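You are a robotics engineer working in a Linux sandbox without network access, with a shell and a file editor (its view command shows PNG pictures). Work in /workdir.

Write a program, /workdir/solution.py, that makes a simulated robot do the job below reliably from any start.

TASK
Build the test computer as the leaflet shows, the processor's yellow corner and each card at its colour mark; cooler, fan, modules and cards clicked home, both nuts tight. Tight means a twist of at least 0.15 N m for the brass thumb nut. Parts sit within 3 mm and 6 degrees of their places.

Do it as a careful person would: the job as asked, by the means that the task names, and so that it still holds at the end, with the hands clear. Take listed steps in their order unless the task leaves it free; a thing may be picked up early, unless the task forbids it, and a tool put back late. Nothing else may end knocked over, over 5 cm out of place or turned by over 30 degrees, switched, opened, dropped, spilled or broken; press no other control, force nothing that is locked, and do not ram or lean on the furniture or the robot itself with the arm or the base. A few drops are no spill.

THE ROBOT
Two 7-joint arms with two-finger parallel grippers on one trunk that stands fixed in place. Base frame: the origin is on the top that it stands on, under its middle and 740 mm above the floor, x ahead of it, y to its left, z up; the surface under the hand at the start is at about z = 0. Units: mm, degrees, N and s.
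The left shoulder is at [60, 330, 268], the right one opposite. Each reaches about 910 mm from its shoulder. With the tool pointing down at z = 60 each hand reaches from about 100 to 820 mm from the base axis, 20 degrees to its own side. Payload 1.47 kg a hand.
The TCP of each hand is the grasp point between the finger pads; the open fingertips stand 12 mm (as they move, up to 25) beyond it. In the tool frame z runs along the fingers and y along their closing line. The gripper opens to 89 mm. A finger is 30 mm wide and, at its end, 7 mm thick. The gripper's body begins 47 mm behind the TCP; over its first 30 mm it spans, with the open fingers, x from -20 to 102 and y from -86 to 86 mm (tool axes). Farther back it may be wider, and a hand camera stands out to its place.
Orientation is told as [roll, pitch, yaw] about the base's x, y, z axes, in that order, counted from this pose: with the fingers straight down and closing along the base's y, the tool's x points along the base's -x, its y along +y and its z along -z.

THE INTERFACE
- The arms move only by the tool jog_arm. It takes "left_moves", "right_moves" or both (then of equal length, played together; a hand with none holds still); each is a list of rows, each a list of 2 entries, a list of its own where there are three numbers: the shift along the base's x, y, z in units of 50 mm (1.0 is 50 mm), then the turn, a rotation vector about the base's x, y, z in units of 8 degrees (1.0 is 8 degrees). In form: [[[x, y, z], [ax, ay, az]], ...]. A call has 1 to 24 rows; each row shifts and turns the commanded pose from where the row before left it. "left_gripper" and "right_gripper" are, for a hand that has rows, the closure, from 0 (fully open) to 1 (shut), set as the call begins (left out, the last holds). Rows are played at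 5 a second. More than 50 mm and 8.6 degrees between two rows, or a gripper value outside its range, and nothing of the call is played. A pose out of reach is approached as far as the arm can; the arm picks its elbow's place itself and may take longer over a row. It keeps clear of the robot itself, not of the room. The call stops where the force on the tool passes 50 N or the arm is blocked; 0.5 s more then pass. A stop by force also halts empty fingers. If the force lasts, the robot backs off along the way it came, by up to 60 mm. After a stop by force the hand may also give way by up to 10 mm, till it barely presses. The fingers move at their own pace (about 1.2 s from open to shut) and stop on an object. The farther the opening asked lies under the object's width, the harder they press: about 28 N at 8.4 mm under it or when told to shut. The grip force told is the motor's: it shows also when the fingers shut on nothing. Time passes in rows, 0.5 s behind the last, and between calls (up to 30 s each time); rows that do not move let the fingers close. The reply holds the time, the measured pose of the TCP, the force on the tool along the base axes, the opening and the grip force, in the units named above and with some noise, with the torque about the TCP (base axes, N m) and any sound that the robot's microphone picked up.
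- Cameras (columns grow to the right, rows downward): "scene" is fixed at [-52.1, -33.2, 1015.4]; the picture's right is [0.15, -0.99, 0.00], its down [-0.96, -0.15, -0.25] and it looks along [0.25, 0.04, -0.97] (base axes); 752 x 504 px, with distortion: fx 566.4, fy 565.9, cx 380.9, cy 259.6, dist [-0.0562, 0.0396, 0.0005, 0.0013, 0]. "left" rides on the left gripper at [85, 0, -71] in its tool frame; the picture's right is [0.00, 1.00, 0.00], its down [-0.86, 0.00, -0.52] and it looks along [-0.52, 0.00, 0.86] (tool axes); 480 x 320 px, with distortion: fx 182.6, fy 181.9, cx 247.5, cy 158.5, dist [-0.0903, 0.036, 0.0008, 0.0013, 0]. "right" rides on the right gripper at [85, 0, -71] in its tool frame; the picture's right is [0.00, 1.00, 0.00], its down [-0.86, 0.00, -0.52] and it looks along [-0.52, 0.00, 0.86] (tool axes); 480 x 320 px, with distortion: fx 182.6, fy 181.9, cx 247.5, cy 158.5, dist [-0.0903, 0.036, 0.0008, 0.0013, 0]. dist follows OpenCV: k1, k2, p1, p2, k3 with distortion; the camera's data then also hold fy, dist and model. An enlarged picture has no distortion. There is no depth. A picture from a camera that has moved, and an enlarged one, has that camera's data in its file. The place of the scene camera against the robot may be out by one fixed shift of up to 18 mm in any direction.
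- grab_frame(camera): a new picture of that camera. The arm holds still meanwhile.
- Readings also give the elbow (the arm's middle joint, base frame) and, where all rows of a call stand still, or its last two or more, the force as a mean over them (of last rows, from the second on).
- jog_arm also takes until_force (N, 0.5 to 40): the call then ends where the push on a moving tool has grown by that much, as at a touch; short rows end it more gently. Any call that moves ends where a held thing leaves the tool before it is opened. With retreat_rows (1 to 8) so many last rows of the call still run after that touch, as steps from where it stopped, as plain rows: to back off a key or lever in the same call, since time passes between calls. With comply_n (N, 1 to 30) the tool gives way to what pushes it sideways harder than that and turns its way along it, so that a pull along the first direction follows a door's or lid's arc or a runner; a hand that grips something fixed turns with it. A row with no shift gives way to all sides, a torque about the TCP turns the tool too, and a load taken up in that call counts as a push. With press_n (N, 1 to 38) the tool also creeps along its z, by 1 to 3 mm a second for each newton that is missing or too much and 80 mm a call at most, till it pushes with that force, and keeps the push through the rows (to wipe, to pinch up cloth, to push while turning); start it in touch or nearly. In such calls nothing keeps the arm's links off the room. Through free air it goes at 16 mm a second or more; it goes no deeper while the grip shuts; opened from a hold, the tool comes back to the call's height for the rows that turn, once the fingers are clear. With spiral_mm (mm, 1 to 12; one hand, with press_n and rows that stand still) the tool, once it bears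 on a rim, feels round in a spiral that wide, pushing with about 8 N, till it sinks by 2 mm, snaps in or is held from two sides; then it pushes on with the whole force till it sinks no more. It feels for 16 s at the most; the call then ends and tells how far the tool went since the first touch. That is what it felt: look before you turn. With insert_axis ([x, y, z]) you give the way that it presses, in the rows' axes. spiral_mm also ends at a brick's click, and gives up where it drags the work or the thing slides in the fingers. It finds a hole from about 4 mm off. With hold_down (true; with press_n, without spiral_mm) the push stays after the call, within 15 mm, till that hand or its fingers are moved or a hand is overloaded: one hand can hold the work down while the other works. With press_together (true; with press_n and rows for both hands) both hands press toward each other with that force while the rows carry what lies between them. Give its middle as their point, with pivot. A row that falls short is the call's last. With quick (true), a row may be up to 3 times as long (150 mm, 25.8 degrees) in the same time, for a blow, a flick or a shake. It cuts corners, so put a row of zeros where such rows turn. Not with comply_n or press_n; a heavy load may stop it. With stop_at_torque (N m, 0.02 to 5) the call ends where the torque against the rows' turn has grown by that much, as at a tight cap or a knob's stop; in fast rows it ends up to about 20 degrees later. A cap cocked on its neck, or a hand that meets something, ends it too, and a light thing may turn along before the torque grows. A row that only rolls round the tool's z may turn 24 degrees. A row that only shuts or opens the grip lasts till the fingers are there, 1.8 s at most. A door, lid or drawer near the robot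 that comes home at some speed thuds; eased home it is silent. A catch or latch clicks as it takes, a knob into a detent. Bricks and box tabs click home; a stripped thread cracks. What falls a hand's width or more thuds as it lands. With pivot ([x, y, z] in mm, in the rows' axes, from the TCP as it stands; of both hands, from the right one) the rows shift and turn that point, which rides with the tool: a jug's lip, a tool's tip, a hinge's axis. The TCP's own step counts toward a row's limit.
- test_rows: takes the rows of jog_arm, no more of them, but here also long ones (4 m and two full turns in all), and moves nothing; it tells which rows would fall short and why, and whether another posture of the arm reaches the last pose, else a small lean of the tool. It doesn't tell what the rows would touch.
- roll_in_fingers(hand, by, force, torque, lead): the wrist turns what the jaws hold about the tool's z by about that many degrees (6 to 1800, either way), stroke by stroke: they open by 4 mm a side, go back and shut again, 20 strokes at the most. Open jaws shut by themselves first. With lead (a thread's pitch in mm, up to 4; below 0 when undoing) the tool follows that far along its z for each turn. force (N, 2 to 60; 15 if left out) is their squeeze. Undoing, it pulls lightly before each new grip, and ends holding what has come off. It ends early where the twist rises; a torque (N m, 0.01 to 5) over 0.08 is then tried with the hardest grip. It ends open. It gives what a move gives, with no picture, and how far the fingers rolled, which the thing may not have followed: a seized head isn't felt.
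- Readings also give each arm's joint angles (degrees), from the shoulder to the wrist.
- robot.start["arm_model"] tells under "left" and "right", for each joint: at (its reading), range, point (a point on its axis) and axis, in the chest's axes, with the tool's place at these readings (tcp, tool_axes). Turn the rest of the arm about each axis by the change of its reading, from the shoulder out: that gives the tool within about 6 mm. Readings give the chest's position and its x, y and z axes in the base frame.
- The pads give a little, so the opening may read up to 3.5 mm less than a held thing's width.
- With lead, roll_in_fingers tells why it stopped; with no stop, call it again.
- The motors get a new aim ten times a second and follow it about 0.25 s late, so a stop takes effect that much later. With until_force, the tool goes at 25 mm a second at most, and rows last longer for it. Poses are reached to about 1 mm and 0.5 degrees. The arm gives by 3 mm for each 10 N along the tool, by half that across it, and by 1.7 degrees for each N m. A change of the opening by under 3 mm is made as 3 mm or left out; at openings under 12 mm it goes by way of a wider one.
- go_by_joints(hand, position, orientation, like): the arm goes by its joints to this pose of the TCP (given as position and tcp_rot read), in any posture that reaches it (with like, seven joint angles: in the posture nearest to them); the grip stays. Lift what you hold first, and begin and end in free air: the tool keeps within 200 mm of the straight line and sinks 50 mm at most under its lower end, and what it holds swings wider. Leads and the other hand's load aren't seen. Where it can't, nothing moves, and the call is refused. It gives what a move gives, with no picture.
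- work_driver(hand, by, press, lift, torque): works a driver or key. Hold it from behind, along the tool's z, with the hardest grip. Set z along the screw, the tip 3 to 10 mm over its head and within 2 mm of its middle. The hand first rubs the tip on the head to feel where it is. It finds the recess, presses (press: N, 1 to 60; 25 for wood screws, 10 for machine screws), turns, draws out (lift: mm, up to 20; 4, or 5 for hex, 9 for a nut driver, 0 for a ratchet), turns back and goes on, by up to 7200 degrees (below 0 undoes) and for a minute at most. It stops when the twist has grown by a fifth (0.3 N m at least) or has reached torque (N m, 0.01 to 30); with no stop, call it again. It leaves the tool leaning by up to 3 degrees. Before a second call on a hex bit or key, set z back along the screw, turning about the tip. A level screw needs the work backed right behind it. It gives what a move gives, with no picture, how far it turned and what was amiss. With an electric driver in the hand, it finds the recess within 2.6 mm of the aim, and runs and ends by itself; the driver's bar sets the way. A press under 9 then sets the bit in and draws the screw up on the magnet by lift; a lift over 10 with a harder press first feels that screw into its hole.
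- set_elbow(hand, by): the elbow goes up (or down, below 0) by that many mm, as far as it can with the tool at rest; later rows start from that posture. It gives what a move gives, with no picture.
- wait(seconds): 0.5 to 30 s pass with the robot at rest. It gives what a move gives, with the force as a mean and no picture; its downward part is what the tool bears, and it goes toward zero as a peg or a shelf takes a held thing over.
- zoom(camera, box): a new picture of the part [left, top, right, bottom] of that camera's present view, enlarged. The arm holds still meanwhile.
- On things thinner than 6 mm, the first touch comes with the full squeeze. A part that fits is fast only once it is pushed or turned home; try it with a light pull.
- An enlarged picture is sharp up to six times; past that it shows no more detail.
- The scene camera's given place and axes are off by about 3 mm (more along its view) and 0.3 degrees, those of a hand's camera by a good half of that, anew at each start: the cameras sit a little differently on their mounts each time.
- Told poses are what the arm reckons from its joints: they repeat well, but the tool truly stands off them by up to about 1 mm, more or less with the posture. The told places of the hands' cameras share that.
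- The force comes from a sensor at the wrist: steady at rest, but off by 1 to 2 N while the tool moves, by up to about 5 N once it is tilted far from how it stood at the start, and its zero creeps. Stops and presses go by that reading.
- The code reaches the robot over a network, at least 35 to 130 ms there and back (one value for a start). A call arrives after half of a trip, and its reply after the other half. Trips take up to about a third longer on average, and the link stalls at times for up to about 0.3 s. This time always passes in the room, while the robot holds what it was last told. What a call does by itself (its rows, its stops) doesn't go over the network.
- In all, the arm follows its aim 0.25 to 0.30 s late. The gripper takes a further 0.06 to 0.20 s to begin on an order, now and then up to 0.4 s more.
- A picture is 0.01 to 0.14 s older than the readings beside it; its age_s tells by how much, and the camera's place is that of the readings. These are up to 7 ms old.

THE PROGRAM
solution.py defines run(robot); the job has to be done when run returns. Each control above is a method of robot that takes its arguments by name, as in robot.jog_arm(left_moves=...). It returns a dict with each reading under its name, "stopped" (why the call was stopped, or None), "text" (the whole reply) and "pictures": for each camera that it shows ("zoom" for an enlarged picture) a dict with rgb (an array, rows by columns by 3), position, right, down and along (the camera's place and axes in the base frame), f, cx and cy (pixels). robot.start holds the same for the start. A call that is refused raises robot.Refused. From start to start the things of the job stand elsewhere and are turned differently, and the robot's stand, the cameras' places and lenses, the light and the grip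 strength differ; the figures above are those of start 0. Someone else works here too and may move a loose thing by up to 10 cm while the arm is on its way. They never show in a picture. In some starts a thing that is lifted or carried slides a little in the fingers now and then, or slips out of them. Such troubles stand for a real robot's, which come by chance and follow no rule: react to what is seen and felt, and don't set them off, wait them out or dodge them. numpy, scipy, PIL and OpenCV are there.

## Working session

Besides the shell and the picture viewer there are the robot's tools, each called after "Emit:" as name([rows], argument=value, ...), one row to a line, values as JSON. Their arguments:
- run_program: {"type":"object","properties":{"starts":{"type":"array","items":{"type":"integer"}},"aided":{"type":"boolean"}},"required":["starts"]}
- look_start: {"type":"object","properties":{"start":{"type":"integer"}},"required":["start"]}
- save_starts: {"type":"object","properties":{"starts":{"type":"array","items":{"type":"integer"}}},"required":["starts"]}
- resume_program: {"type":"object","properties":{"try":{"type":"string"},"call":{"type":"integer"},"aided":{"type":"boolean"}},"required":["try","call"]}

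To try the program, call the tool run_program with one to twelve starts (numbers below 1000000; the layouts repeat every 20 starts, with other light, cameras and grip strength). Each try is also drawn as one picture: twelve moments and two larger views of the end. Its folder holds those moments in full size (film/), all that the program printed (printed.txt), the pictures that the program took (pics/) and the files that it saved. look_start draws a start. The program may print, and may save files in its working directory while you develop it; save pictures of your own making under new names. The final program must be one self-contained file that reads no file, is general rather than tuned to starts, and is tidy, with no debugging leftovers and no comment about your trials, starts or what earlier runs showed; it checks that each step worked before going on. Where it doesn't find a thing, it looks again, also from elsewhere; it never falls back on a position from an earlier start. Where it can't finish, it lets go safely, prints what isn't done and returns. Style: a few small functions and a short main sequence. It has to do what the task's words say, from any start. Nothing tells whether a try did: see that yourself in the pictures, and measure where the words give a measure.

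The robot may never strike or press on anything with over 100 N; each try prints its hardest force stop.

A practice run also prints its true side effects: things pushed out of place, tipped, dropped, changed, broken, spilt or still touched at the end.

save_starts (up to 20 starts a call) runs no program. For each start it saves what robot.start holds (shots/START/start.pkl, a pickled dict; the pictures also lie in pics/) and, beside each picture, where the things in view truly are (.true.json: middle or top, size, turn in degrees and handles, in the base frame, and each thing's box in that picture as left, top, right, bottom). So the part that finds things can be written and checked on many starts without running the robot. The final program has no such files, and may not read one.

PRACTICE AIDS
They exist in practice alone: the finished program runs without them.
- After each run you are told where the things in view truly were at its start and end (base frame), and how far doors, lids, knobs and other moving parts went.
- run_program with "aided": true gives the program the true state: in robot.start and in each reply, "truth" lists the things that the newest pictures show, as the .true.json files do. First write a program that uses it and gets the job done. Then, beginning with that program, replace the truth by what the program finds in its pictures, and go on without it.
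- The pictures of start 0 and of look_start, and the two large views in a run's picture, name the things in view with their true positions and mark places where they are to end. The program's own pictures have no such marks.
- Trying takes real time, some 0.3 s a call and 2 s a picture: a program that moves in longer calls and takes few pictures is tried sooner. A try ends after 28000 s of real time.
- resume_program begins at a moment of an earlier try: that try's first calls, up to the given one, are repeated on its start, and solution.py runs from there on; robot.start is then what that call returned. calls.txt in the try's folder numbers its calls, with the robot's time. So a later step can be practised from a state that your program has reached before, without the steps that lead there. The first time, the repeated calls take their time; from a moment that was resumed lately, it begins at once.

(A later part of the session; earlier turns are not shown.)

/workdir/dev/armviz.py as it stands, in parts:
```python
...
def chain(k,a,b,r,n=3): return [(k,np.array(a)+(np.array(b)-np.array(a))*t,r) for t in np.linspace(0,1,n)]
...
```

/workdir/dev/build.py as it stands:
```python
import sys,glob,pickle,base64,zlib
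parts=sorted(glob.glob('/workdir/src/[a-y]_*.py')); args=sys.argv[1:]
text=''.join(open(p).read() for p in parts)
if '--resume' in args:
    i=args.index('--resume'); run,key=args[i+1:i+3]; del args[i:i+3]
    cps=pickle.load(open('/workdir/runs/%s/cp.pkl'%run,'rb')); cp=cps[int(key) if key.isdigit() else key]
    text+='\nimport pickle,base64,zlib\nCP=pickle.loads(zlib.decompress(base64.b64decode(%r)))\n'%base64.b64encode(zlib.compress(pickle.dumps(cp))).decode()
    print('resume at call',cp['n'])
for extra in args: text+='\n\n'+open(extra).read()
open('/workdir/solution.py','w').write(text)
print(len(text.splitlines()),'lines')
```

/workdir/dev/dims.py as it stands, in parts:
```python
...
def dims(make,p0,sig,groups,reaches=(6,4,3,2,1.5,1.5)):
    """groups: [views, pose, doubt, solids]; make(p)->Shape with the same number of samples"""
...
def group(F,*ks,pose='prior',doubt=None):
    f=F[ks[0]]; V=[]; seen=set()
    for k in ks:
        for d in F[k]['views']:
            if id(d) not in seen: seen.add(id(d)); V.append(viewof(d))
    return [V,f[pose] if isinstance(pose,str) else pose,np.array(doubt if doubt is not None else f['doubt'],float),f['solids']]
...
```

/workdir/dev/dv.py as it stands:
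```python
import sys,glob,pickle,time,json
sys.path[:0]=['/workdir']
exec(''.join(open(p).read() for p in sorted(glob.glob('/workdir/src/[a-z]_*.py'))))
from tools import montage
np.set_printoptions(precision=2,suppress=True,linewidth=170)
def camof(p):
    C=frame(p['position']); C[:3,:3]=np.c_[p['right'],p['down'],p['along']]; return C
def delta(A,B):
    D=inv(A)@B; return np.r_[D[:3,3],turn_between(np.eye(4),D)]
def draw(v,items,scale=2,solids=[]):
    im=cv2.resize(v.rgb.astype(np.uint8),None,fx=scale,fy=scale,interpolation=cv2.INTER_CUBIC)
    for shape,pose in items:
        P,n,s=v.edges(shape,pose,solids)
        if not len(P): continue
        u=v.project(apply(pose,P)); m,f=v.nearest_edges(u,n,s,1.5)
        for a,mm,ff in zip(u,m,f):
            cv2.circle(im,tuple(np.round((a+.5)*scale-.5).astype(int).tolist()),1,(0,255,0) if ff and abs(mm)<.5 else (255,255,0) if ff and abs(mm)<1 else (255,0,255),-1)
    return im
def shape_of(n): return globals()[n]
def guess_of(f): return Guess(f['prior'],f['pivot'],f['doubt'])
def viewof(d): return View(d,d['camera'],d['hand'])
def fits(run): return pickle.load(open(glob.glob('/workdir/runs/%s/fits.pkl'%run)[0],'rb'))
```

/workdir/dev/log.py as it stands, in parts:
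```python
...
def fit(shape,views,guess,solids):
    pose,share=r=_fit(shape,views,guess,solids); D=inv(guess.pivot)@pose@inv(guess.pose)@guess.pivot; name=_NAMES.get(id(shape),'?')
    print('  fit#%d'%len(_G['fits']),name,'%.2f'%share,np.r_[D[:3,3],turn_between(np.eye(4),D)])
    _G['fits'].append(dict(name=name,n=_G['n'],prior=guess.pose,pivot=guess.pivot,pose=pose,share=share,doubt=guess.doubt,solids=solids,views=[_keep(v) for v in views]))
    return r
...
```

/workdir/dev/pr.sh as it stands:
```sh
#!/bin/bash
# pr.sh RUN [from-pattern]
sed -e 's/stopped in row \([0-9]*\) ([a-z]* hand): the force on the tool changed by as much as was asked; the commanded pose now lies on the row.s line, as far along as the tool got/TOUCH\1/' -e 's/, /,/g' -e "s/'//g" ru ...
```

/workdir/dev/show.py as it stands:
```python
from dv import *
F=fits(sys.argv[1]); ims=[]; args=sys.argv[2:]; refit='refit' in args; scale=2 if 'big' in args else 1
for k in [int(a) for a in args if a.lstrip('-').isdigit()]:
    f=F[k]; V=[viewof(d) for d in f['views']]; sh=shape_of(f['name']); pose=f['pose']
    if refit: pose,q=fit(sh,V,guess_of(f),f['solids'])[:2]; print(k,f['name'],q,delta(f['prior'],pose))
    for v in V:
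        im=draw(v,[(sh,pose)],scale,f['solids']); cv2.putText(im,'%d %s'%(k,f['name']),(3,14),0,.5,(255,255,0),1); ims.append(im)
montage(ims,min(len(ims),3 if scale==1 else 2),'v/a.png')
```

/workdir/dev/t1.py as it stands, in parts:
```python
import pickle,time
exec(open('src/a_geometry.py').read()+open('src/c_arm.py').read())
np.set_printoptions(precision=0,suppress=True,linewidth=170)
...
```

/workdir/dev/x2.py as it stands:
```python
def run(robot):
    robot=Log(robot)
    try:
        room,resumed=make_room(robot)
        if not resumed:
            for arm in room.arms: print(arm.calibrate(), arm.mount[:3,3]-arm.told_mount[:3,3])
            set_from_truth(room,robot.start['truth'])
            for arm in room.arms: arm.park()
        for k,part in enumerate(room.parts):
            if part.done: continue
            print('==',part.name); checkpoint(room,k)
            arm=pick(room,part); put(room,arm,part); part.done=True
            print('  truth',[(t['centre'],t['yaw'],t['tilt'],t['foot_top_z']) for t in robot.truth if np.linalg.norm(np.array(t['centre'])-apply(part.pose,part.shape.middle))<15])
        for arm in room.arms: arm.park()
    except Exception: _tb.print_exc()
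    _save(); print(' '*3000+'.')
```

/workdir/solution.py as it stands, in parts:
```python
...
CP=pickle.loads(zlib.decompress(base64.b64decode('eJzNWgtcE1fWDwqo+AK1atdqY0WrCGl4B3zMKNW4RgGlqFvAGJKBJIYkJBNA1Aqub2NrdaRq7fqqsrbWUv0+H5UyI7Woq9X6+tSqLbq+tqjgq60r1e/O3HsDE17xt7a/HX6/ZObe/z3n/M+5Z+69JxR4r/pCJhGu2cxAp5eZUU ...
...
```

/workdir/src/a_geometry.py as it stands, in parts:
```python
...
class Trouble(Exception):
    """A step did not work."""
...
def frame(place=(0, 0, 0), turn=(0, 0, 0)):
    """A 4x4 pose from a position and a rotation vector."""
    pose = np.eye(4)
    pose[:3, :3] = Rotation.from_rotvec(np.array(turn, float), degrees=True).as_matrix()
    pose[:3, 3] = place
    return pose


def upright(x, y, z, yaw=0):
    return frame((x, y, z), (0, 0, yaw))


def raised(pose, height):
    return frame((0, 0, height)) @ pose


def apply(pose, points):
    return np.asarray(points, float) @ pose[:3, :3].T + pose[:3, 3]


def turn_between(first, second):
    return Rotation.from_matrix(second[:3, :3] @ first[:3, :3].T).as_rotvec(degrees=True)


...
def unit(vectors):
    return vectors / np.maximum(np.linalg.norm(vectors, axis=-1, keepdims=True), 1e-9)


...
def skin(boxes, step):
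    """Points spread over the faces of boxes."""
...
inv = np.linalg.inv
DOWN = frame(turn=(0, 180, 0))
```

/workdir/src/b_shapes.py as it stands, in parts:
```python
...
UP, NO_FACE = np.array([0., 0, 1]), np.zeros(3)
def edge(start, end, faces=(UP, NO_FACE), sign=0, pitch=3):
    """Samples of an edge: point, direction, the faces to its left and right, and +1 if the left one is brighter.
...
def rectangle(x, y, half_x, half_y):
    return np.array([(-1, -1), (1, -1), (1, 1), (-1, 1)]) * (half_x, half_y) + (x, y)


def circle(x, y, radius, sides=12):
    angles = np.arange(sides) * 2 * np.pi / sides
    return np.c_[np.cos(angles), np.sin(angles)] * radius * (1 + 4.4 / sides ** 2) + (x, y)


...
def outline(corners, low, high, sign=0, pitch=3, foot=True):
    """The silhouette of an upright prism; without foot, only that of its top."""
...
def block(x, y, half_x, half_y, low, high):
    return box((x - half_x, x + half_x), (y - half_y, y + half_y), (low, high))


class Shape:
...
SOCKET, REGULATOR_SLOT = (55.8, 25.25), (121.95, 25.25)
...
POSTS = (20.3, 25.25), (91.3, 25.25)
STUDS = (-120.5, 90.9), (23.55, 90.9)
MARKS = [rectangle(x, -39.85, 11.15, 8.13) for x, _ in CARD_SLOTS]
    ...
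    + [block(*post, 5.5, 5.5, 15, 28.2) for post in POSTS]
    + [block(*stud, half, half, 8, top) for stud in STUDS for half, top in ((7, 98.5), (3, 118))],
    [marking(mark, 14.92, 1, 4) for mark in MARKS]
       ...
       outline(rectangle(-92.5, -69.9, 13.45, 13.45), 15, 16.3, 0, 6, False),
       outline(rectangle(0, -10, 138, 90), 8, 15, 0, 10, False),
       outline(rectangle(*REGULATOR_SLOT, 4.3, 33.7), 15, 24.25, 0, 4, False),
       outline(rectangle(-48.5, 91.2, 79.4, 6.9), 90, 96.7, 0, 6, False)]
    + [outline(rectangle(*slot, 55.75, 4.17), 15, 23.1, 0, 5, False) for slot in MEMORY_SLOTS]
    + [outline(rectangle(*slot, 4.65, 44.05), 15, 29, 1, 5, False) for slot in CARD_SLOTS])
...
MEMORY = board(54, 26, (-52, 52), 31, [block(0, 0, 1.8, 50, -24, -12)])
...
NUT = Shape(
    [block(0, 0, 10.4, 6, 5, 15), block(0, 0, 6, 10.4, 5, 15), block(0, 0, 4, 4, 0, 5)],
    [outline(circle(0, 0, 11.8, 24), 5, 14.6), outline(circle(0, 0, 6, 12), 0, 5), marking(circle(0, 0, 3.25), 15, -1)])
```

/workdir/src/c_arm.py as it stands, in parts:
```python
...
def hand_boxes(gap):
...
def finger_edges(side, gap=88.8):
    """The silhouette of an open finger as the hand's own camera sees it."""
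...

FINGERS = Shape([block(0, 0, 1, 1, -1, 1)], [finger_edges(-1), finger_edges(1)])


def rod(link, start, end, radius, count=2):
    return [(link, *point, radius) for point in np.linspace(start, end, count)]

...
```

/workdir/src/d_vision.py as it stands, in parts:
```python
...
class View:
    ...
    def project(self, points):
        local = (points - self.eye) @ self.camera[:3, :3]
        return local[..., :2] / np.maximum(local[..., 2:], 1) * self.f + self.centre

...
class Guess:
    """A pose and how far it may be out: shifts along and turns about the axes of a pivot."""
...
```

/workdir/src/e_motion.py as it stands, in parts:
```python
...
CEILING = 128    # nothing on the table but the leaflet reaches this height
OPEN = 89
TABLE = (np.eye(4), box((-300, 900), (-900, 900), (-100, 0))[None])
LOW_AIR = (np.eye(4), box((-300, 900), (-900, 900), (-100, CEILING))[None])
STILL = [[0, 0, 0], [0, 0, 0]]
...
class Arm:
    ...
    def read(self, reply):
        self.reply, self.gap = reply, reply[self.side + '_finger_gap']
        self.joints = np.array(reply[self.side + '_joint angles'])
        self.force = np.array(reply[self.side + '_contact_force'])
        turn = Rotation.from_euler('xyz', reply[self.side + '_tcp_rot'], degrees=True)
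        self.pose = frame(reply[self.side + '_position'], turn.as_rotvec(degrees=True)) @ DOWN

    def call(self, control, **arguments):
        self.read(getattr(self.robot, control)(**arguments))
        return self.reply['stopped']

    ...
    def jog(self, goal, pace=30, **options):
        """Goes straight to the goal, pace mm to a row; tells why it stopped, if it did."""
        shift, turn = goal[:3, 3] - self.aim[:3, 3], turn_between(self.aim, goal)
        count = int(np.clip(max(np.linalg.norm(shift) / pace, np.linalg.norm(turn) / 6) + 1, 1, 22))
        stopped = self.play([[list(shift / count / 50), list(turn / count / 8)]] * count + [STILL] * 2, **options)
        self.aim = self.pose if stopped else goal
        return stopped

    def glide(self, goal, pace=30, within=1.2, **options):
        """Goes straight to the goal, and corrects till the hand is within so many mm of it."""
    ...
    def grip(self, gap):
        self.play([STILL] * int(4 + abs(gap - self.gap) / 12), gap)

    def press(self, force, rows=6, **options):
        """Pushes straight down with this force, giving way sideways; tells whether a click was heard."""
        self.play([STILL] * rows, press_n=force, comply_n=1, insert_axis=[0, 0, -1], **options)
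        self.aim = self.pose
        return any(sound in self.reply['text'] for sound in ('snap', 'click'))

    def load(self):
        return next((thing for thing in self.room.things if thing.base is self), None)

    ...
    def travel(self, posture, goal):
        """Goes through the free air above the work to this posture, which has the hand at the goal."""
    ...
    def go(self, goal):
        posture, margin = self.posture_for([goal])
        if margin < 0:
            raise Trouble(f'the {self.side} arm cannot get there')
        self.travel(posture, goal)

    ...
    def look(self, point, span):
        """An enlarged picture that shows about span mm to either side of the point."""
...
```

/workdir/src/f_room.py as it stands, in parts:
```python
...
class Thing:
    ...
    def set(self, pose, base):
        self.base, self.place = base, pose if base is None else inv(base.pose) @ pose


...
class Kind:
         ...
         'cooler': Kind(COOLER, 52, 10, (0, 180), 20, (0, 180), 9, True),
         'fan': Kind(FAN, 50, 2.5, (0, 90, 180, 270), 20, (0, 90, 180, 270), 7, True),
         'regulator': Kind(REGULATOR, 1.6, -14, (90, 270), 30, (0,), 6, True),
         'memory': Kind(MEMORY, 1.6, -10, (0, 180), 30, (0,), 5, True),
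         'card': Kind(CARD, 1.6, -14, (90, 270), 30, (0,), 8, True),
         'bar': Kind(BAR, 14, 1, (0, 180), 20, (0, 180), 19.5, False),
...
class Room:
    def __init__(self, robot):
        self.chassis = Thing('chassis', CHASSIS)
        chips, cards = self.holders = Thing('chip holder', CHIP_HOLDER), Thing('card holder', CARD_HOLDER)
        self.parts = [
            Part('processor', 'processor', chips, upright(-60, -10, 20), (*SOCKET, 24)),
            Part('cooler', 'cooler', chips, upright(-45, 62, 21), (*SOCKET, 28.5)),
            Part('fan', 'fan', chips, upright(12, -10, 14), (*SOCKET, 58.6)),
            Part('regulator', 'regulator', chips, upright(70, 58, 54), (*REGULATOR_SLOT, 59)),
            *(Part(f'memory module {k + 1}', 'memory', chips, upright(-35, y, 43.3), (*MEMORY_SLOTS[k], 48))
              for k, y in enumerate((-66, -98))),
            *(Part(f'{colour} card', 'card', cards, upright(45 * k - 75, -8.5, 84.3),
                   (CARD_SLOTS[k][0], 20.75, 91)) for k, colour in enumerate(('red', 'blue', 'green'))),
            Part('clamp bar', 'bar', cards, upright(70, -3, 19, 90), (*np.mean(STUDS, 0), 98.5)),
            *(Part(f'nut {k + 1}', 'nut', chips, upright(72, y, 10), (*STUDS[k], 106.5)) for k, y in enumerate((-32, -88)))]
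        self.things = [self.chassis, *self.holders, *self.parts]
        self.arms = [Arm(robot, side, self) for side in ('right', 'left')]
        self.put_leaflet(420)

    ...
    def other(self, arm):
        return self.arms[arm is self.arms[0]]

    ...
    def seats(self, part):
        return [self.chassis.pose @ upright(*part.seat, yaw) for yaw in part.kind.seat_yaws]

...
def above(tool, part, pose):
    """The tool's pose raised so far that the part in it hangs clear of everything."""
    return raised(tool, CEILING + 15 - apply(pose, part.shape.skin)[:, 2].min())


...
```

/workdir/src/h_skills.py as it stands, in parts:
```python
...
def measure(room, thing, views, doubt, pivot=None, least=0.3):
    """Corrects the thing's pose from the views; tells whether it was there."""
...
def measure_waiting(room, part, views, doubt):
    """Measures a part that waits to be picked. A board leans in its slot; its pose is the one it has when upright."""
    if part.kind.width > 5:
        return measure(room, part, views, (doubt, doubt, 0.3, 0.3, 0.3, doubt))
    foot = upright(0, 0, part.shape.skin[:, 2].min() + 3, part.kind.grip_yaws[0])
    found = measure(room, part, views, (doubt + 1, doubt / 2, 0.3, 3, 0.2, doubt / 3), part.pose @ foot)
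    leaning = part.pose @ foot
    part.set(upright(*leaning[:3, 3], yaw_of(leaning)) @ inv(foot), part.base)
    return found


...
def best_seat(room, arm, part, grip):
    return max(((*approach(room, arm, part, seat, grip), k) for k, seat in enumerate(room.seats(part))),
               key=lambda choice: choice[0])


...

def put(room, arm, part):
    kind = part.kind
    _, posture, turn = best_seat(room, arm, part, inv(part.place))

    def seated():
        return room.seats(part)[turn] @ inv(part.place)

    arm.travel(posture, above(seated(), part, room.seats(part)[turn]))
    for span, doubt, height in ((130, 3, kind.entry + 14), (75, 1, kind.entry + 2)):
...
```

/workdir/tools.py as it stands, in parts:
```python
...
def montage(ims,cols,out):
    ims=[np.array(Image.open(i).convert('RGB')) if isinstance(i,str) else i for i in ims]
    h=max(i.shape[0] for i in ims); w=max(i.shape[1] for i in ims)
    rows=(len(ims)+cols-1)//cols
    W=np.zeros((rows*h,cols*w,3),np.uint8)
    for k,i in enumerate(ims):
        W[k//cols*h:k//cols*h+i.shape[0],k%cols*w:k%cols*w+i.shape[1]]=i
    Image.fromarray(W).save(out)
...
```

View /workdir/v/a.png

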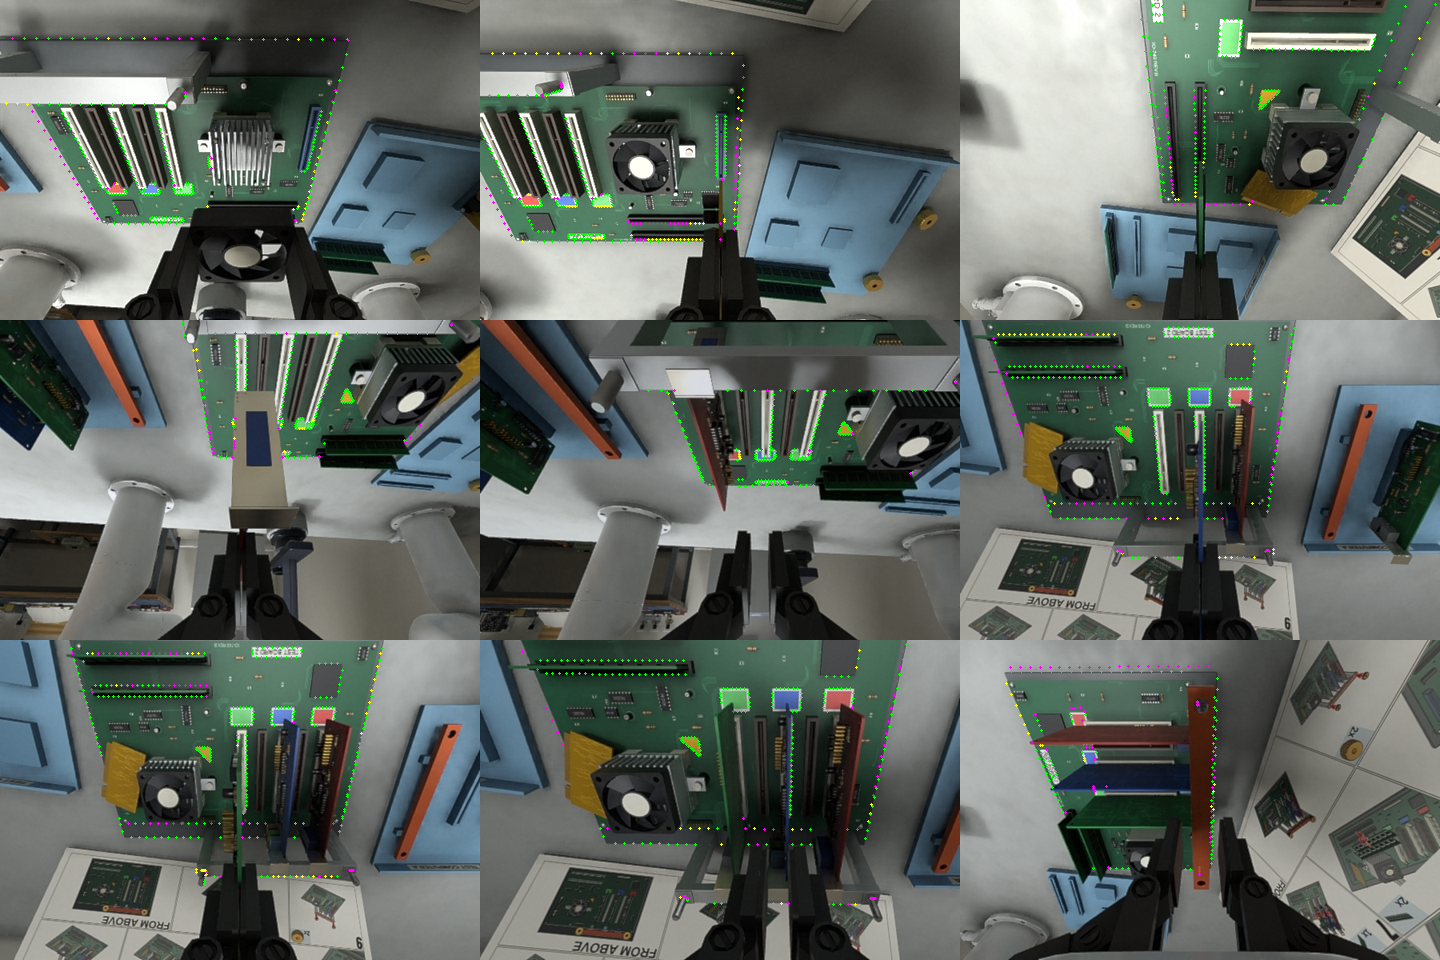

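```bash
cd /workdir && python3 - <<'E'
def sub(f,a,b):
    s=open(f).read(); assert a in s,(f,a); open(f,'w').write(s.replace(a,b))
sub('src/b_shapes.py',"STUDS = (-120.5, 90.9), (23.55, 90.9)","STUDS = (-120.6, 90.7), (23.5, 90.7)")
sub('src/b_shapes.py',"outline(rectangle(0, -10, 138, 90), 8, 15, 0, 10, False),","outline(rectangle(0, -10, 138, 90), 8, 15, 0, 12, False), outline(rectangle(0, 0, 142, 105), 0, 7.7, 0, 12),")
sub('src/b_shapes.py',"    + [outline(rectangle(*slot, 55.75, 4.17)","    + [outline(circle(*stud, 2.95), 107, 116, 0, 1.5) for stud in STUDS]\n    + [outline(rectangle(*slot, 55.75, 4.17)")
sub('src/b_shapes.py',"((7, 98.5), (3, 118))","((7, 98.5), (2.2, 118))")
sub('src/c_arm.py',"FINGERS = Shape([block(0, 0, 1, 1, -1, 1)], [finger_edges(-1), finger_edges(1)])",
'''FINGERS = Shape([block(0, 0, 1, 1, -1, 1)], [finger_edges(-1), finger_edges(1)])
# The back of a finger that holds a board, as it is seen from the tool's +y or -y.
FINGER_BACKS = Shape([block(0, 0, 1, 1, -1, 1)], [
    edge((x0, 9 * side, z0), (x1, 9 * side, z1), ((0, side, 0), NO_FACE), side, 1) for side in (-1, 1)
    for x0, z0, x1, z1 in ((-15.5, -5, -15.5, 18), (-10, 23.6, 10, 23.6), (15.5, 18, 15.5, -5))])''')
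s=open('src/e_motion.py').read()
i=s.index('    def press('); j=s.index('    def load(')
s=s[:i]+'''    def press(self, depth, force):
        """Pushes down by so much and so hard at most; tells whether a click was heard.

        The push slants toward the shoulder, since the loaded arm bends away from it.
        """
        inward = unit(np.r_[self.chain.points[0, :2] - self.pose[:2, 3], 0])
        stopped = self.jog(frame(GIVE * force * (0.45 * inward - UP) - depth * UP) @ self.aim, 1.4, until_force=force)
        clicked = any(sound in self.reply['text'] for sound in ('snap', 'click'))
        if not stopped:
            self.jog(self.pose, 3)
        return clicked

'''+s[j:]
s=s.replace("OPEN = 89\n","OPEN = 89\nGIVE = 0.65      # mm that the arm gives for each newton\n")
open('src/e_motion.py','w').write(s)
sub('src/f_room.py',"Kind(MEMORY, 1.6, -10, (0, 180), 30, (0,), 5, True)","Kind(MEMORY, 1.6, -10, (90, 270), 30, (-90,), 6, True)")
sub('src/f_room.py',"upright(-35, y, 43.3)","upright(-35, y, 43.3, -90)")
sub('src/f_room.py',"(0,), 6, True),\n         'memory'","(0,), 7, True),\n         'memory'")
sub('src/f_room.py',"(0,), 8, True)","(0,), 9, True)")
sub('src/f_room.py',"20.75, 91)","20.75, 90.5)")
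sub('src/f_room.py',"(0, 90, 180, 270), 20, (0, 90, 180, 270), 7, True)","(0, 90, 180, 270), 20, (0, 90, 180, 270), 7.5, True)")
sub('src/f_room.py',"(*SOCKET, 58.6)","(*SOCKET, 58.3)")
s=open('src/h_skills.py').read()
s=s.replace("part.shape.skin[:, 2].min() + 3, part.kind.grip_yaws[0])","part.shape.skin[:, 2].min() + 3)")
s=s.replace("(doubt + 1, doubt / 2, 0.3, 3, 0.2, doubt / 3)","(doubt / 3, doubt / 2, 0.3, 0.2, 3, doubt / 3)")
i=s.index('def put(')
s=s[:i]+'''def show(room, arm, part):
    """Measures a board in the fingers with the other hand's camera, since its own sees it edge on."""
    mirror = arm.chain.mirror
    arm.go(upright(330, 30 * mirror, 290, 180 - 17.4 * mirror) @ DOWN)
    view = room.other(arm).look(apply(arm.pose, (0, 0, 28)), part.shape.radius + 10)
    fingers, share = fit(FINGER_BACKS, [view], Guess(arm.pose, arm.pose, (2, 0.01, 2, 0.01, 0.01, 0.01)), [])
    view.hand = [(fingers, hand_boxes(arm.gap))]
    guess = Guess(fingers @ part.place, fingers @ frame((0, 0, 17)), (2, 0.01, 1.5, 0.01, 2, 0.01))
    pose, share = fit(part.shape, [view], guess, [])
    part.place = inv(fingers) @ pose


def put(room, arm, part):
    kind = part.kind
    if kind.width < 5:
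        show(room, arm, part)
    _, posture, turn = best_seat(room, arm, part, inv(part.place))

    def seated():
        return room.seats(part)[turn] @ inv(part.place)

    hover = above(seated(), part, room.seats(part)[turn])
    arm.travel(posture, hover)
    views = []
    for aside in (-25, 25):
        arm.glide(hover @ frame((0, aside, 0)), within=3)
        views.append(arm.look(room.seats(part)[turn][:3, 3], 110))
    if not measure(room, room.chassis, views, (2, 2, 0.5, 0.1, 0.1, 1)):
        raise Trouble('the chassis is not where it was')
    arm.glide(frame((0, 0, arm.aim[2, 3] - seated()[2, 3])) @ seated(), within=2)
    arm.glide(raised(seated(), kind.entry + 10))
    view = arm.look(room.seats(part)[turn][:3, 3], 75)
    if kind.width > 5:
        measure(room, part, [view], (1.5, 0.3, 1, 0.3, 1, 0.3), arm.pose @ frame((0, 0, 17)))
    measure(room, room.chassis, [view], (0.3, 0.3, 0.2, 0.05, 0.05, 0.1))
    arm.glide(raised(seated(), kind.entry + 2), until_force=6, within=0.5)
    arm.jog(raised(seated(), -3), 2, until_force=4)
    print('touch at', arm.pose[2, 3] - seated()[2, 3])
    if kind.clicks:
        for force in (18, 24, 30, 36):
            click = arm.press(max(arm.pose[2, 3] - seated()[2, 3], 0), force)
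            print('press', force, click, (inv(seated()) @ arm.pose)[:3, 3], turn_between(seated(), arm.pose))
            if click or arm.pose[2, 3] - seated()[2, 3] < -3:
                break
    if kind.shape is NUT:
        for _ in range(3):
            arm.call('roll_in_fingers', hand=arm.side, by=720, force=15, torque=0.25, lead=1)
        arm.aim = arm.pose
    arm.grip(kind.width + 8)
    part.set(room.seats(part)[turn], room.chassis)
    arm.glide(raised(arm.aim, 20), 8)
    arm.glide(raised(arm.aim, max(CEILING + 42 - arm.aim[2, 3], 0)) @ frame((0, 35 * (kind.width < 5), 0)))
    view = arm.look(apply(part.pose, part.shape.middle), part.shape.radius + 40)
    measure(room, room.chassis, [view], (1, 1, 0.7, 0.15, 0.15, 0.5))
    measure(room, part, [view], (1.5, 1.5, 2, 1, 1, 1))
'''
open('src/h_skills.py','w').write(s)
s=open('dev/x2.py').read()
s=s.replace("        for k,part in enumerate(room.parts):","""        else:
            for p,q in zip(room.parts,Room(type('R',(),{'start':CP['start']})).parts):
                p.seat=q.seat
                if not p.done and p.base in room.holders: p.place=q.place
        room.parts[10].place,room.parts[11].place=room.parts[11].place,room.parts[10].place
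        for k,part in enumerate(room.parts):""")
open('dev/x2.py','w').write(s)
E
python3 dev/build.py --resume 016_start14 3 dev/log.py dev/truthroom.py dev/x2.py
```

```text
resume at call 96
987 lines
```

Emit:
resume_program(try="016_start14", call=96, aided=true)

```text
start 14: the program ran to its end; ended at 367 s after 152 calls; force stops 2, the hardest at 51 N; side effects: pc sound is still touched; picture: runs/018_start14/film.png
truly, at the start (base frame, mm): test computer chassis middle [330.0, 65.0, 59.0], turned -81.0 degrees; processor middle [275.0, -145.0, 22.0], turned -90.0 degrees; clamp bar middle [342.0, 291.0, 23.0], turned 9.0 degrees; processor cooler middle [347.0, -160.0, 35.0], turned -90.0 degrees; cooler fan middle [275.0, -217.0, 20.0], turned -90.0 degrees; regulator module middle [343.0, -270.0, 33.0], turned -90.0 degrees; memory module middle [220.0, -170.0, 28.0], turned -90.0 degrees; memory module middle [188.0, -170.0, 28.0], turned -90.0 degrees; video card middle [322.0, 426.0, 52.0], turned -81.0 degrees; sound card middle [329.0, 382.0, 52.0], turned -81.0 degrees; modem card middle [336.0, 337.0, 52.0], turned -81.0 degrees; brass thumb nut middle [318.0, -309.0, 9.0], turned -171.0 degrees; brass thumb nut middle [213.0, -290.0, 18.0], turned -18.0 degrees; chip holder middle [285.0, -205.0, 14.0], turned -90.0 degrees; computer leaflet middle [580.0, 70.0, 133.0], turned -90.0 degrees; card holder middle [335.0, 360.0, 14.0], turned -81.0 degrees
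truly, at the end (base frame, mm): test computer chassis middle [330.0, 65.0, 59.0], turned -82.0 degrees; clamp bar middle [342.0, 291.0, 23.0], turned 9.0 degrees; processor cooler middle [363.0, 13.0, 42.0], turned -82.0 degrees; cooler fan middle [363.0, 13.0, 64.0], turned -82.0 degrees; regulator module middle [372.0, -48.0, 39.0], turned -82.0 degrees; memory module middle [279.0, -14.0, 34.0], turned -82.0 degrees; memory module middle [255.0, -17.0, 34.0], turned -82.0 degrees; video card middle [343.0, 158.0, 59.0], turned -82.0 degrees; sound card middle [362.0, 115.0, 96.0], turned -82.0 degrees; modem card middle [336.0, 337.0, 52.0], turned -81.0 degrees; brass thumb nut middle [318.0, -309.0, 9.0], turned -171.0 degrees; brass thumb nut middle [213.0, -290.0, 18.0], turned -18.0 degrees; computer leaflet middle [580.0, 70.0, 133.0], turned -90.0 degrees; card holder middle [335.0, 361.0, 14.0], turned -81.0 degrees; chip holder middle [285.0, -205.0, 14.0], turned -90.0 degrees
                                                                                                                                                                                                                                                                                                                                                                                                                                                                                                                                                                                                                                                                                                                                                                                                                                                                                                                                                                                                                                                                                                                                                                                                                                                                                                                                                                                                                                               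                                                                                                                                                                                                                                                                                                                                                                                                                                                                                                                                                                                                                                                                                                                                                                                                                                                                                                                                                                                                                                                                                                                                                   .
```

```bash
cd /workdir; dev/pr.sh 018_start14 . 420 | grep -v "go_\|jog [rl]  p\|force: 6\|gripper" 
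```

```text
== regulator
  checkpoint 3 call 96
  fit#0 CHIP_HOLDER 0.99 [-0.68 -0.06 -0.09 -0.01 -0.   -0.28]
  fit#1 REGULATOR 0.85 [ 0.01 -0.04  0.   -0.   -4.67  0.15]
  fit#2 REGULATOR 0.86 [-0.09  0.02 -0.02 -0.   -4.91  0.02]
  fit#3 FINGER_BACKS 0.53 [-1.48 -0.    0.61  0.   -0.    0.  ]
  fit#4 REGULATOR 0.79 [ 0.68 -0.   -0.06 -0.    0.07  0.  ]
  fit#5 CHASSIS 0.72 [-0.11  0.01 -0.03  0.   -0.    0.11]
  fit#6 CHASSIS 0.79 [-0.21  0.06  0.01  0.    0.01  0.01]
  #119 167s jog r {force: 4} p[373.5,-51.9,75.1] r[-0.1,0.0,-171.6] F[0.3,-0.5,0.1] g1.6/24  TOUCH4
touch at 6.406853300125448
  #120 170s jog r {force: 18} p[372.9,-51.9,73.3] r[-0.2,0.5,-171.6] F[1.4,-1.1,0.7] g1.6/24  TOUCH11
press 18 False [ 0.38 -0.04 -4.61] [ 0.24 -0.57 -0.16]
  #121 173s jog r {force: 24} p[372.5,-52.1,72.8] r[-0.3,0.5,-171.5] F[0.8,-1.4,1.6] g1.6/24  TOUCH12
press 24 False [-0.04  0.1  -4.11] [ 0.34 -0.55 -0.06]
  #122 177s jog r {force: 30} p[372.4,-52.6,69.3] r[-0.6,0.6,-171.6] F[2.8,-0.1,-0.2] g1.6/24  heard: snap | TOUCH17
press 30 True [-0.21  0.58 -0.61] [ 0.65 -0.61 -0.16]
  fit#7 CHASSIS 0.72 [ 0.04 -0.01 -0.08  0.01 -0.01 -0.06]
  fit#8 REGULATOR 0.72 [ 0.24  1.18 -0.92 -0.04  0.2  -0.1 ]
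  truth [([372.0,-48.0,39.0],-82.0,1,[17.0,60.0])]
== memory module 1
  checkpoint 4 call 127
  fit#9 CHIP_HOLDER 0.88 [ 0.52  0.42 -0.06 -0.    0.01  0.07]
  fit#10 MEMORY 0.83 [ 0.18  0.24  0.   -0.    1.27  0.06]
  fit#11 MEMORY 0.89 [-0.11 -0.02 -0.01  0.   -2.27 -0.01]
  fit#12 FINGER_BACKS 0.48 [-0.45 -0.    0.81  0.   -0.    0.  ]
  fit#13 MEMORY 0.82 [-0.04 -0.    0.07 -0.   -0.05  0.  ]
  fit#14 CHASSIS 0.91 [ 0.04 -0.21  0.06  0.01  0.    0.01]
  fit#15 CHASSIS 0.82 [ 0.03 -0.14  0.04 -0.   -0.   -0.02]
  #154 219s jog r {force: 4} p[278.4,-8.8,68.9] r[0.1,-9.8,-81.5] F[-0.2,0.5,-0.9] g1.2/24  TOUCH4
touch at 4.811336256896354
  #155 222s jog r {force: 18} p[278.8,-9.2,67.6] r[0.2,-9.3,-81.5] F[-0.7,-0.9,1.0] g1.2/24  TOUCH9
press 18 False [-0.53  0.63 -3.47] [ 0.64 -0.12  0.04]
  #156 225s jog r {force: 24} p[278.2,-10.2,65.7] r[0.4,-9.4,-81.6] F[-0.5,0.3,-2.4] g1.2/24  TOUCH11
press 24 False [-1.09 -0.11 -1.44] [ 0.57 -0.33 -0.02]
  #157 228s jog r {force: 30} p[278.0,-10.3,65.3] r[0.6,-9.6,-81.7] F[0.1,-0.8,0.5] g1.2/24  TOUCH15
press 30 False [-1.09 -0.32 -1.04] [ 0.4  -0.55 -0.09]
  #158 232s jog r {force: 36} p[277.4,-10.3,64.6] r[0.2,-10.1,-81.6] F[-0.6,0.2,-1.4] g3.6/25  TOUCH17
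press 36 False [-0.89 -0.92 -0.36] [-0.15 -0.23 -0.06]
  fit#16 CHASSIS 0.96 [-0.11  0.17  0.18  0.02 -0.02  0.06]
  fit#17 MEMORY 0.78 [ 0.39 -0.16 -0.38 -0.15 -0.02  0.15]
  truth [([278.0,-14.0,34.0],-81.0,3,[16.0,52.0])]
== memory module 2
  checkpoint 5 call 162
  fit#18 CHIP_HOLDER 0.99 [-0.21  0.06 -0.13 -0.01  0.02  0.05]
  fit#19 MEMORY 0.88 [-0.2   0.15  0.   -0.   -1.45  0.01]
  fit#20 MEMORY 0.83 [-0.01  0.06  0.01 -0.01 -1.46  0.01]
  fit#21 FINGER_BACKS 0.44 [-0.51 -0.    0.55  0.    0.    0.  ]
  fit#22 MEMORY 0.82 [-0.22 -0.    0.16 -0.   -0.41  0.  ]
  fit#23 CHASSIS 0.89 [ 0.02 -0.02  0.08  0.   -0.   -0.08]
  fit#24 CHASSIS 0.80 [-0.08 -0.02 -0.04  0.    0.    0.01]
  #185 268s jog r {force: 4} p[254.0,-7.5,69.7] r[0.1,-19.6,-81.5] F[-0.4,-0.4,0.3] g1.2/24  TOUCH4
touch at 4.148119589155627
  #186 270s jog r {force: 18} p[253.9,-7.8,69.4] r[0.2,-19.3,-81.6] F[-0.4,0.0,-0.1] g1.2/23  TOUCH8
press 18 False [-1.05  0.14 -3.71] [ 0.29 -0.14 -0.02]
  #187 272s jog r {force: 24} p[253.9,-8.4,68.5] r[0.3,-19.4,-81.6] F[-0.9,-0.7,0.4] g1.2/24  TOUCH10
press 24 False [-1.31  0.05 -2.66] [ 0.21 -0.24  0.02]
  #188 276s jog r {force: 30} p[253.8,-9.0,67.0] r[0.2,-19.6,-81.6] F[-0.2,-1.0,0.3] g1.2/23  TOUCH14
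press 30 False [-1.35 -0.14 -1.06] [-0.   -0.18 -0.02]
  #189 280s jog r {force: 36} p[252.6,-9.1,65.7] r[0.9,-19.6,-81.6] F[-1.3,-1.2,1.3] g3.6/26  stops so far: 1,the hardest at 50 N | stopped in row 16 (right hand): the force on the tool passed its limit at 50 N (the readings are from after the stop); the commanded pose is now the measured one
press 36 False [-0.84 -1.34  0.14] [ 0.09 -0.83  0.22]
  fit#25 CHASSIS 0.89 [ 0.04 -0.05 -0.06  0.02 -0.   -0.01]
  fit#26 MEMORY 0.74 [-0.52 -0.61 -0.43  0.06 -0.28  0.46]
  truth [([255.0,-17.0,34.0],-81.0,3,[16.0,52.0])]
== red card
  checkpoint 6 call 194
  fit#27 CARD_HOLDER 0.84 [-2.71 -0.84 -0.07  0.    0.01 -0.17]
  fit#28 CARD 0.79 [ 0.12  0.05 -0.   -0.    3.52 -0.18]
  fit#29 CARD 0.77 [-0.    0.07 -0.05 -0.04  3.42  0.03]
  fit#30 FINGER_BACKS 0.56 [ 0.35  0.    0.64 -0.   -0.    0.  ]
  fit#31 CARD 0.64 [ 0.67  0.    0.93  0.    0.09 -0.  ]
  fit#32 CHASSIS 0.77 [-1.56 -0.77  0.1  -0.02  0.01 -0.01]
  fit#33 CHASSIS 0.68 [-0.14  0.14 -0.01 -0.01 -0.    0.  ]
  #217 319s jog l {force: 4} p[348.4,165.0,110.5] r[0.3,-30.1,-171.7] F[1.3,-0.8,-0.9] g1.6/24  stops so far: 1,the hardest at 50 N | TOUCH5
touch at 5.945783399813948
  #218 321s jog l {force: 18} p[347.8,165.2,109.8] r[0.6,-29.9,-172.0] F[0.5,-0.7,0.2] g1.6/24  stops so far: 1,the hardest at 50 N | TOUCH8
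press 18 False [-2.49  0.55 -4.62] [-0.51 -0.27 -0.16]
  #219 325s jog l {force: 24} p[347.2,166.3,104.1] r[0.6,-30.0,-172.2] F[3.5,-1.8,-0.2] g1.6/24  heard: snap | stops so far: 1,the hardest at 50 N | TOUCH14
press 24 True [-0.   -0.62  0.53] [-0.52 -0.17 -0.36]
  fit#34 CHASSIS 0.84 [-0.07  0.01  0.01 -0.05  0.03 -0.1 ]
  fit#35 CARD 0.87 [-1.85  0.17  0.55  0.29 -0.55  0.32]
  truth [([343.0,158.0,59.0],-82.0,2,[20.0,98.0])]
== blue card
  checkpoint 7 call 224
  fit#36 CARD_HOLDER 0.88 [ 2.04  0.98 -0.15 -0.01  0.01 -0.14]
  fit#37 CARD 0.78 [ 0.03 -0.25 -0.01  0.01  3.9  -0.03]
  fit#38 CARD 0.72 [0.07 0.02 0.03 0.01 4.03 0.02]
  fit#39 FINGER_BACKS 0.45 [-7.74 -0.   -0.69  0.   -0.    0.  ]
  fit#40 CARD 0.70 [ 5.25  0.    2.01  0.   -0.    0.  ]
  fit#41 CHASSIS 0.85 [ 2.64  1.03 -0.02  0.01  0.    0.14]
Traceback (most recent call last):
  File "solution.py",line 983,in run
    arm=pick(room,part); put(room,arm,part); part.done=True
                         ~~~^^^^^^^^^^^^^^^
  File "solution.py",line 879,in put
    arm.glide(raised(seated(),kind.entry + 10))
    ~~~~~~~~~^^^^^^^^^^^^^^^^^^^^^^^^^^^^^^^^^^^
  File "solution.py",line 559,in glide
    raise Trouble(fthe {self.side} hand met something)
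<run_path>.Trouble: the left hand met something
```

```bash
cd /workdir && python3 dev/show.py 018_start14 3 12 39 40 15 26 && ls v/a.png
```

```text
v/a.png
```

View /workdir/v/a.png

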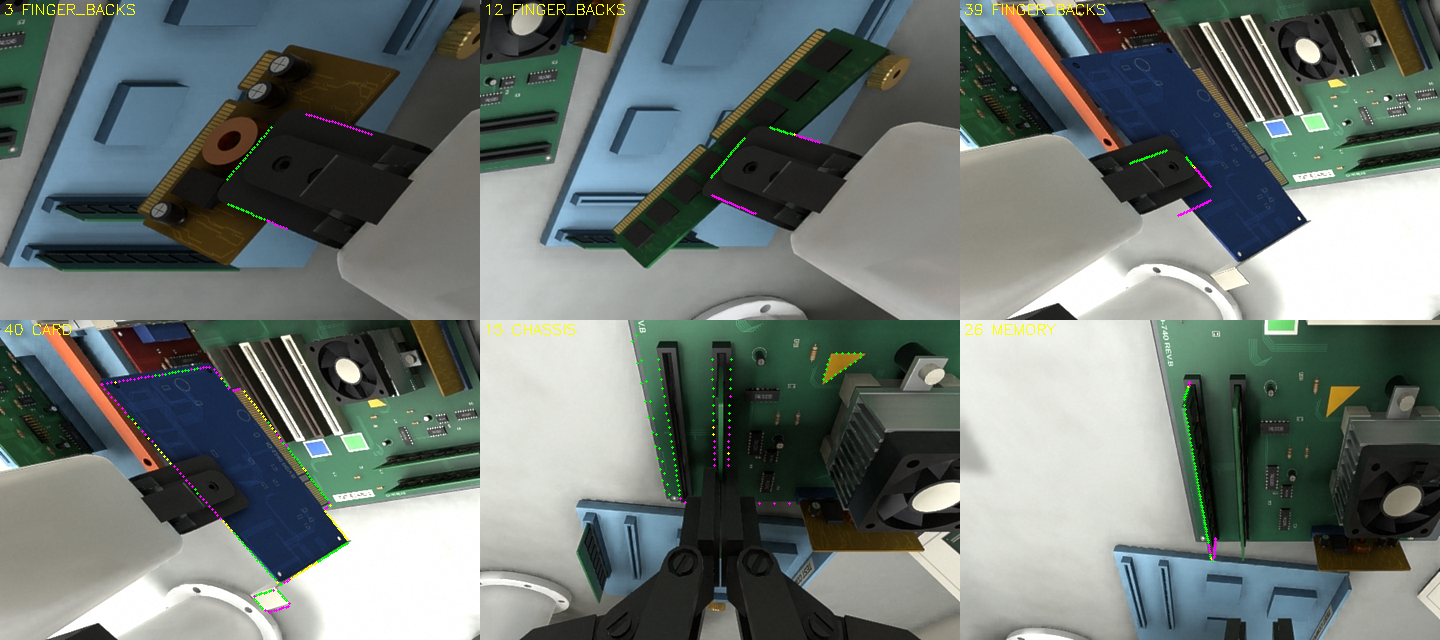

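```bash
cd /workdir && sed -i 's/((0, side, 0), NO_FACE), side, 1) for side in (-1, 1)/((0, side, 0), NO_FACE), -side, 1) for side in (-1, 1)/' src/c_arm.py && cat > dev/d6.py <<'E'
from d3 import *
F=fits('018_start14'); dv.edge=_e=__import__('d3')._edge
ims=[]
for k in (3,12,21,30,39):
    f=F[k]; g=F[k+1]; v=viewof(f['views'][0]); v.hand=[]
    P,q=fit(FINGER_BACKS,[v],guess_of(f),[]); print(k,q,delta(f['prior'],P))
    v.hand=[(P,hand_boxes(1.6))]; place=inv(f['pose'])@g['prior']; sh=shape_of(g['name'])
    B,q=fit(sh,[v],Guess(P@place,P@frame((0,0,17)),g['doubt']),[]); print('   ',g['name'],q,delta(P@place,B))
    v.hand=[]; ims.append(draw(v,[(FINGER_BACKS,P),(sh,B)],2 if k in(12,39) else 1))
montage([ims[1],ims[4]],2,'v/a.png')
E
python3 dev/d6.py
```

```text
3 0.19696969696969696 [ 2.02 -0.    1.68  0.    0.    0.  ]
    REGULATOR 0.7692307692307693 [ 0.   -2.76  1.13 -0.06 -0.   -0.  ]
12 0.25757575757575757 [-1.34 -0.    0.   -0.    0.   -0.  ]
    MEMORY 0.8359375 [ 0.   -0.69 -1.    0.05  0.   -0.  ]
21 0.36363636363636365 [-1.38 -0.    1.64  0.   -0.   -0.  ]
    MEMORY 0.816793893129771 [-0.   -0.91  0.65  0.4   0.   -0.  ]
30 0.4393939393939394 [-0.34  0.   -0.11  0.   -0.    0.  ]
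    CARD 0.6384615384615384 [ 0.    0.33 -2.11  0.08  0.    0.  ]
39 0.36363636363636365 [-0.05  0.    0.77 -0.   -0.    0.  ]
    CARD 0.645933014354067 [-0.    1.   -0.91  0.44 -0.    0.  ]
```

```bash
cd /workdir && cat > dev/d4.py <<'E'
from d3 import *
F=fits('018_start14')
def finger(p):
    CNT['i']=0; w,z=p
    return Shape([block(0,0,1,1,-1,1)],[edge((x0,9*s,z0),(x1,9*s,z1),((0,s,0),NO_FACE),-s,1) for s in (-1,1) for x0,z0,x1,z1 in ((-w,-5,-w,18),(-10,z,10,z),(w,18,w,-5))])
G=[group(F,k) for k in (3,12,21,30,39)]
for g in G:
    g[0][0].hand=[]
sh,P=dims(finger,[16,23.6],[1,.01],G,(8,6,4,3,2,1.5))
ims=[]
for Q,g in zip(P,G):
    v=g[0][0]; im=draw(v,[(sh,Q)],4); u=(v.project(apply(Q,(0,0,5)))*4).astype(int); ims.append(im[max(u[1]-220,0):u[1]+220,max(u[0]-240,0):u[0]+240])
montage(ims,3,'v/a.png')
E
python3 dev/d4.py
```

```text
p [16.6 23.6]
[[-1.63 -0.    1.67  0.   -0.   -0.  ]
 [-0.24 -0.   -0.    0.    0.   -0.  ]
 [-0.29 -0.    1.86  0.    0.   -0.  ]
 [ 0.78  0.    1.72 -0.   -0.   -0.  ]
 [ 0.47  0.    0.78 -0.   -0.    0.  ]]
['0.15/0.30', '0.04/0.27', '0.02/0.42', '0.15/0.73', '0.14/0.56']
```

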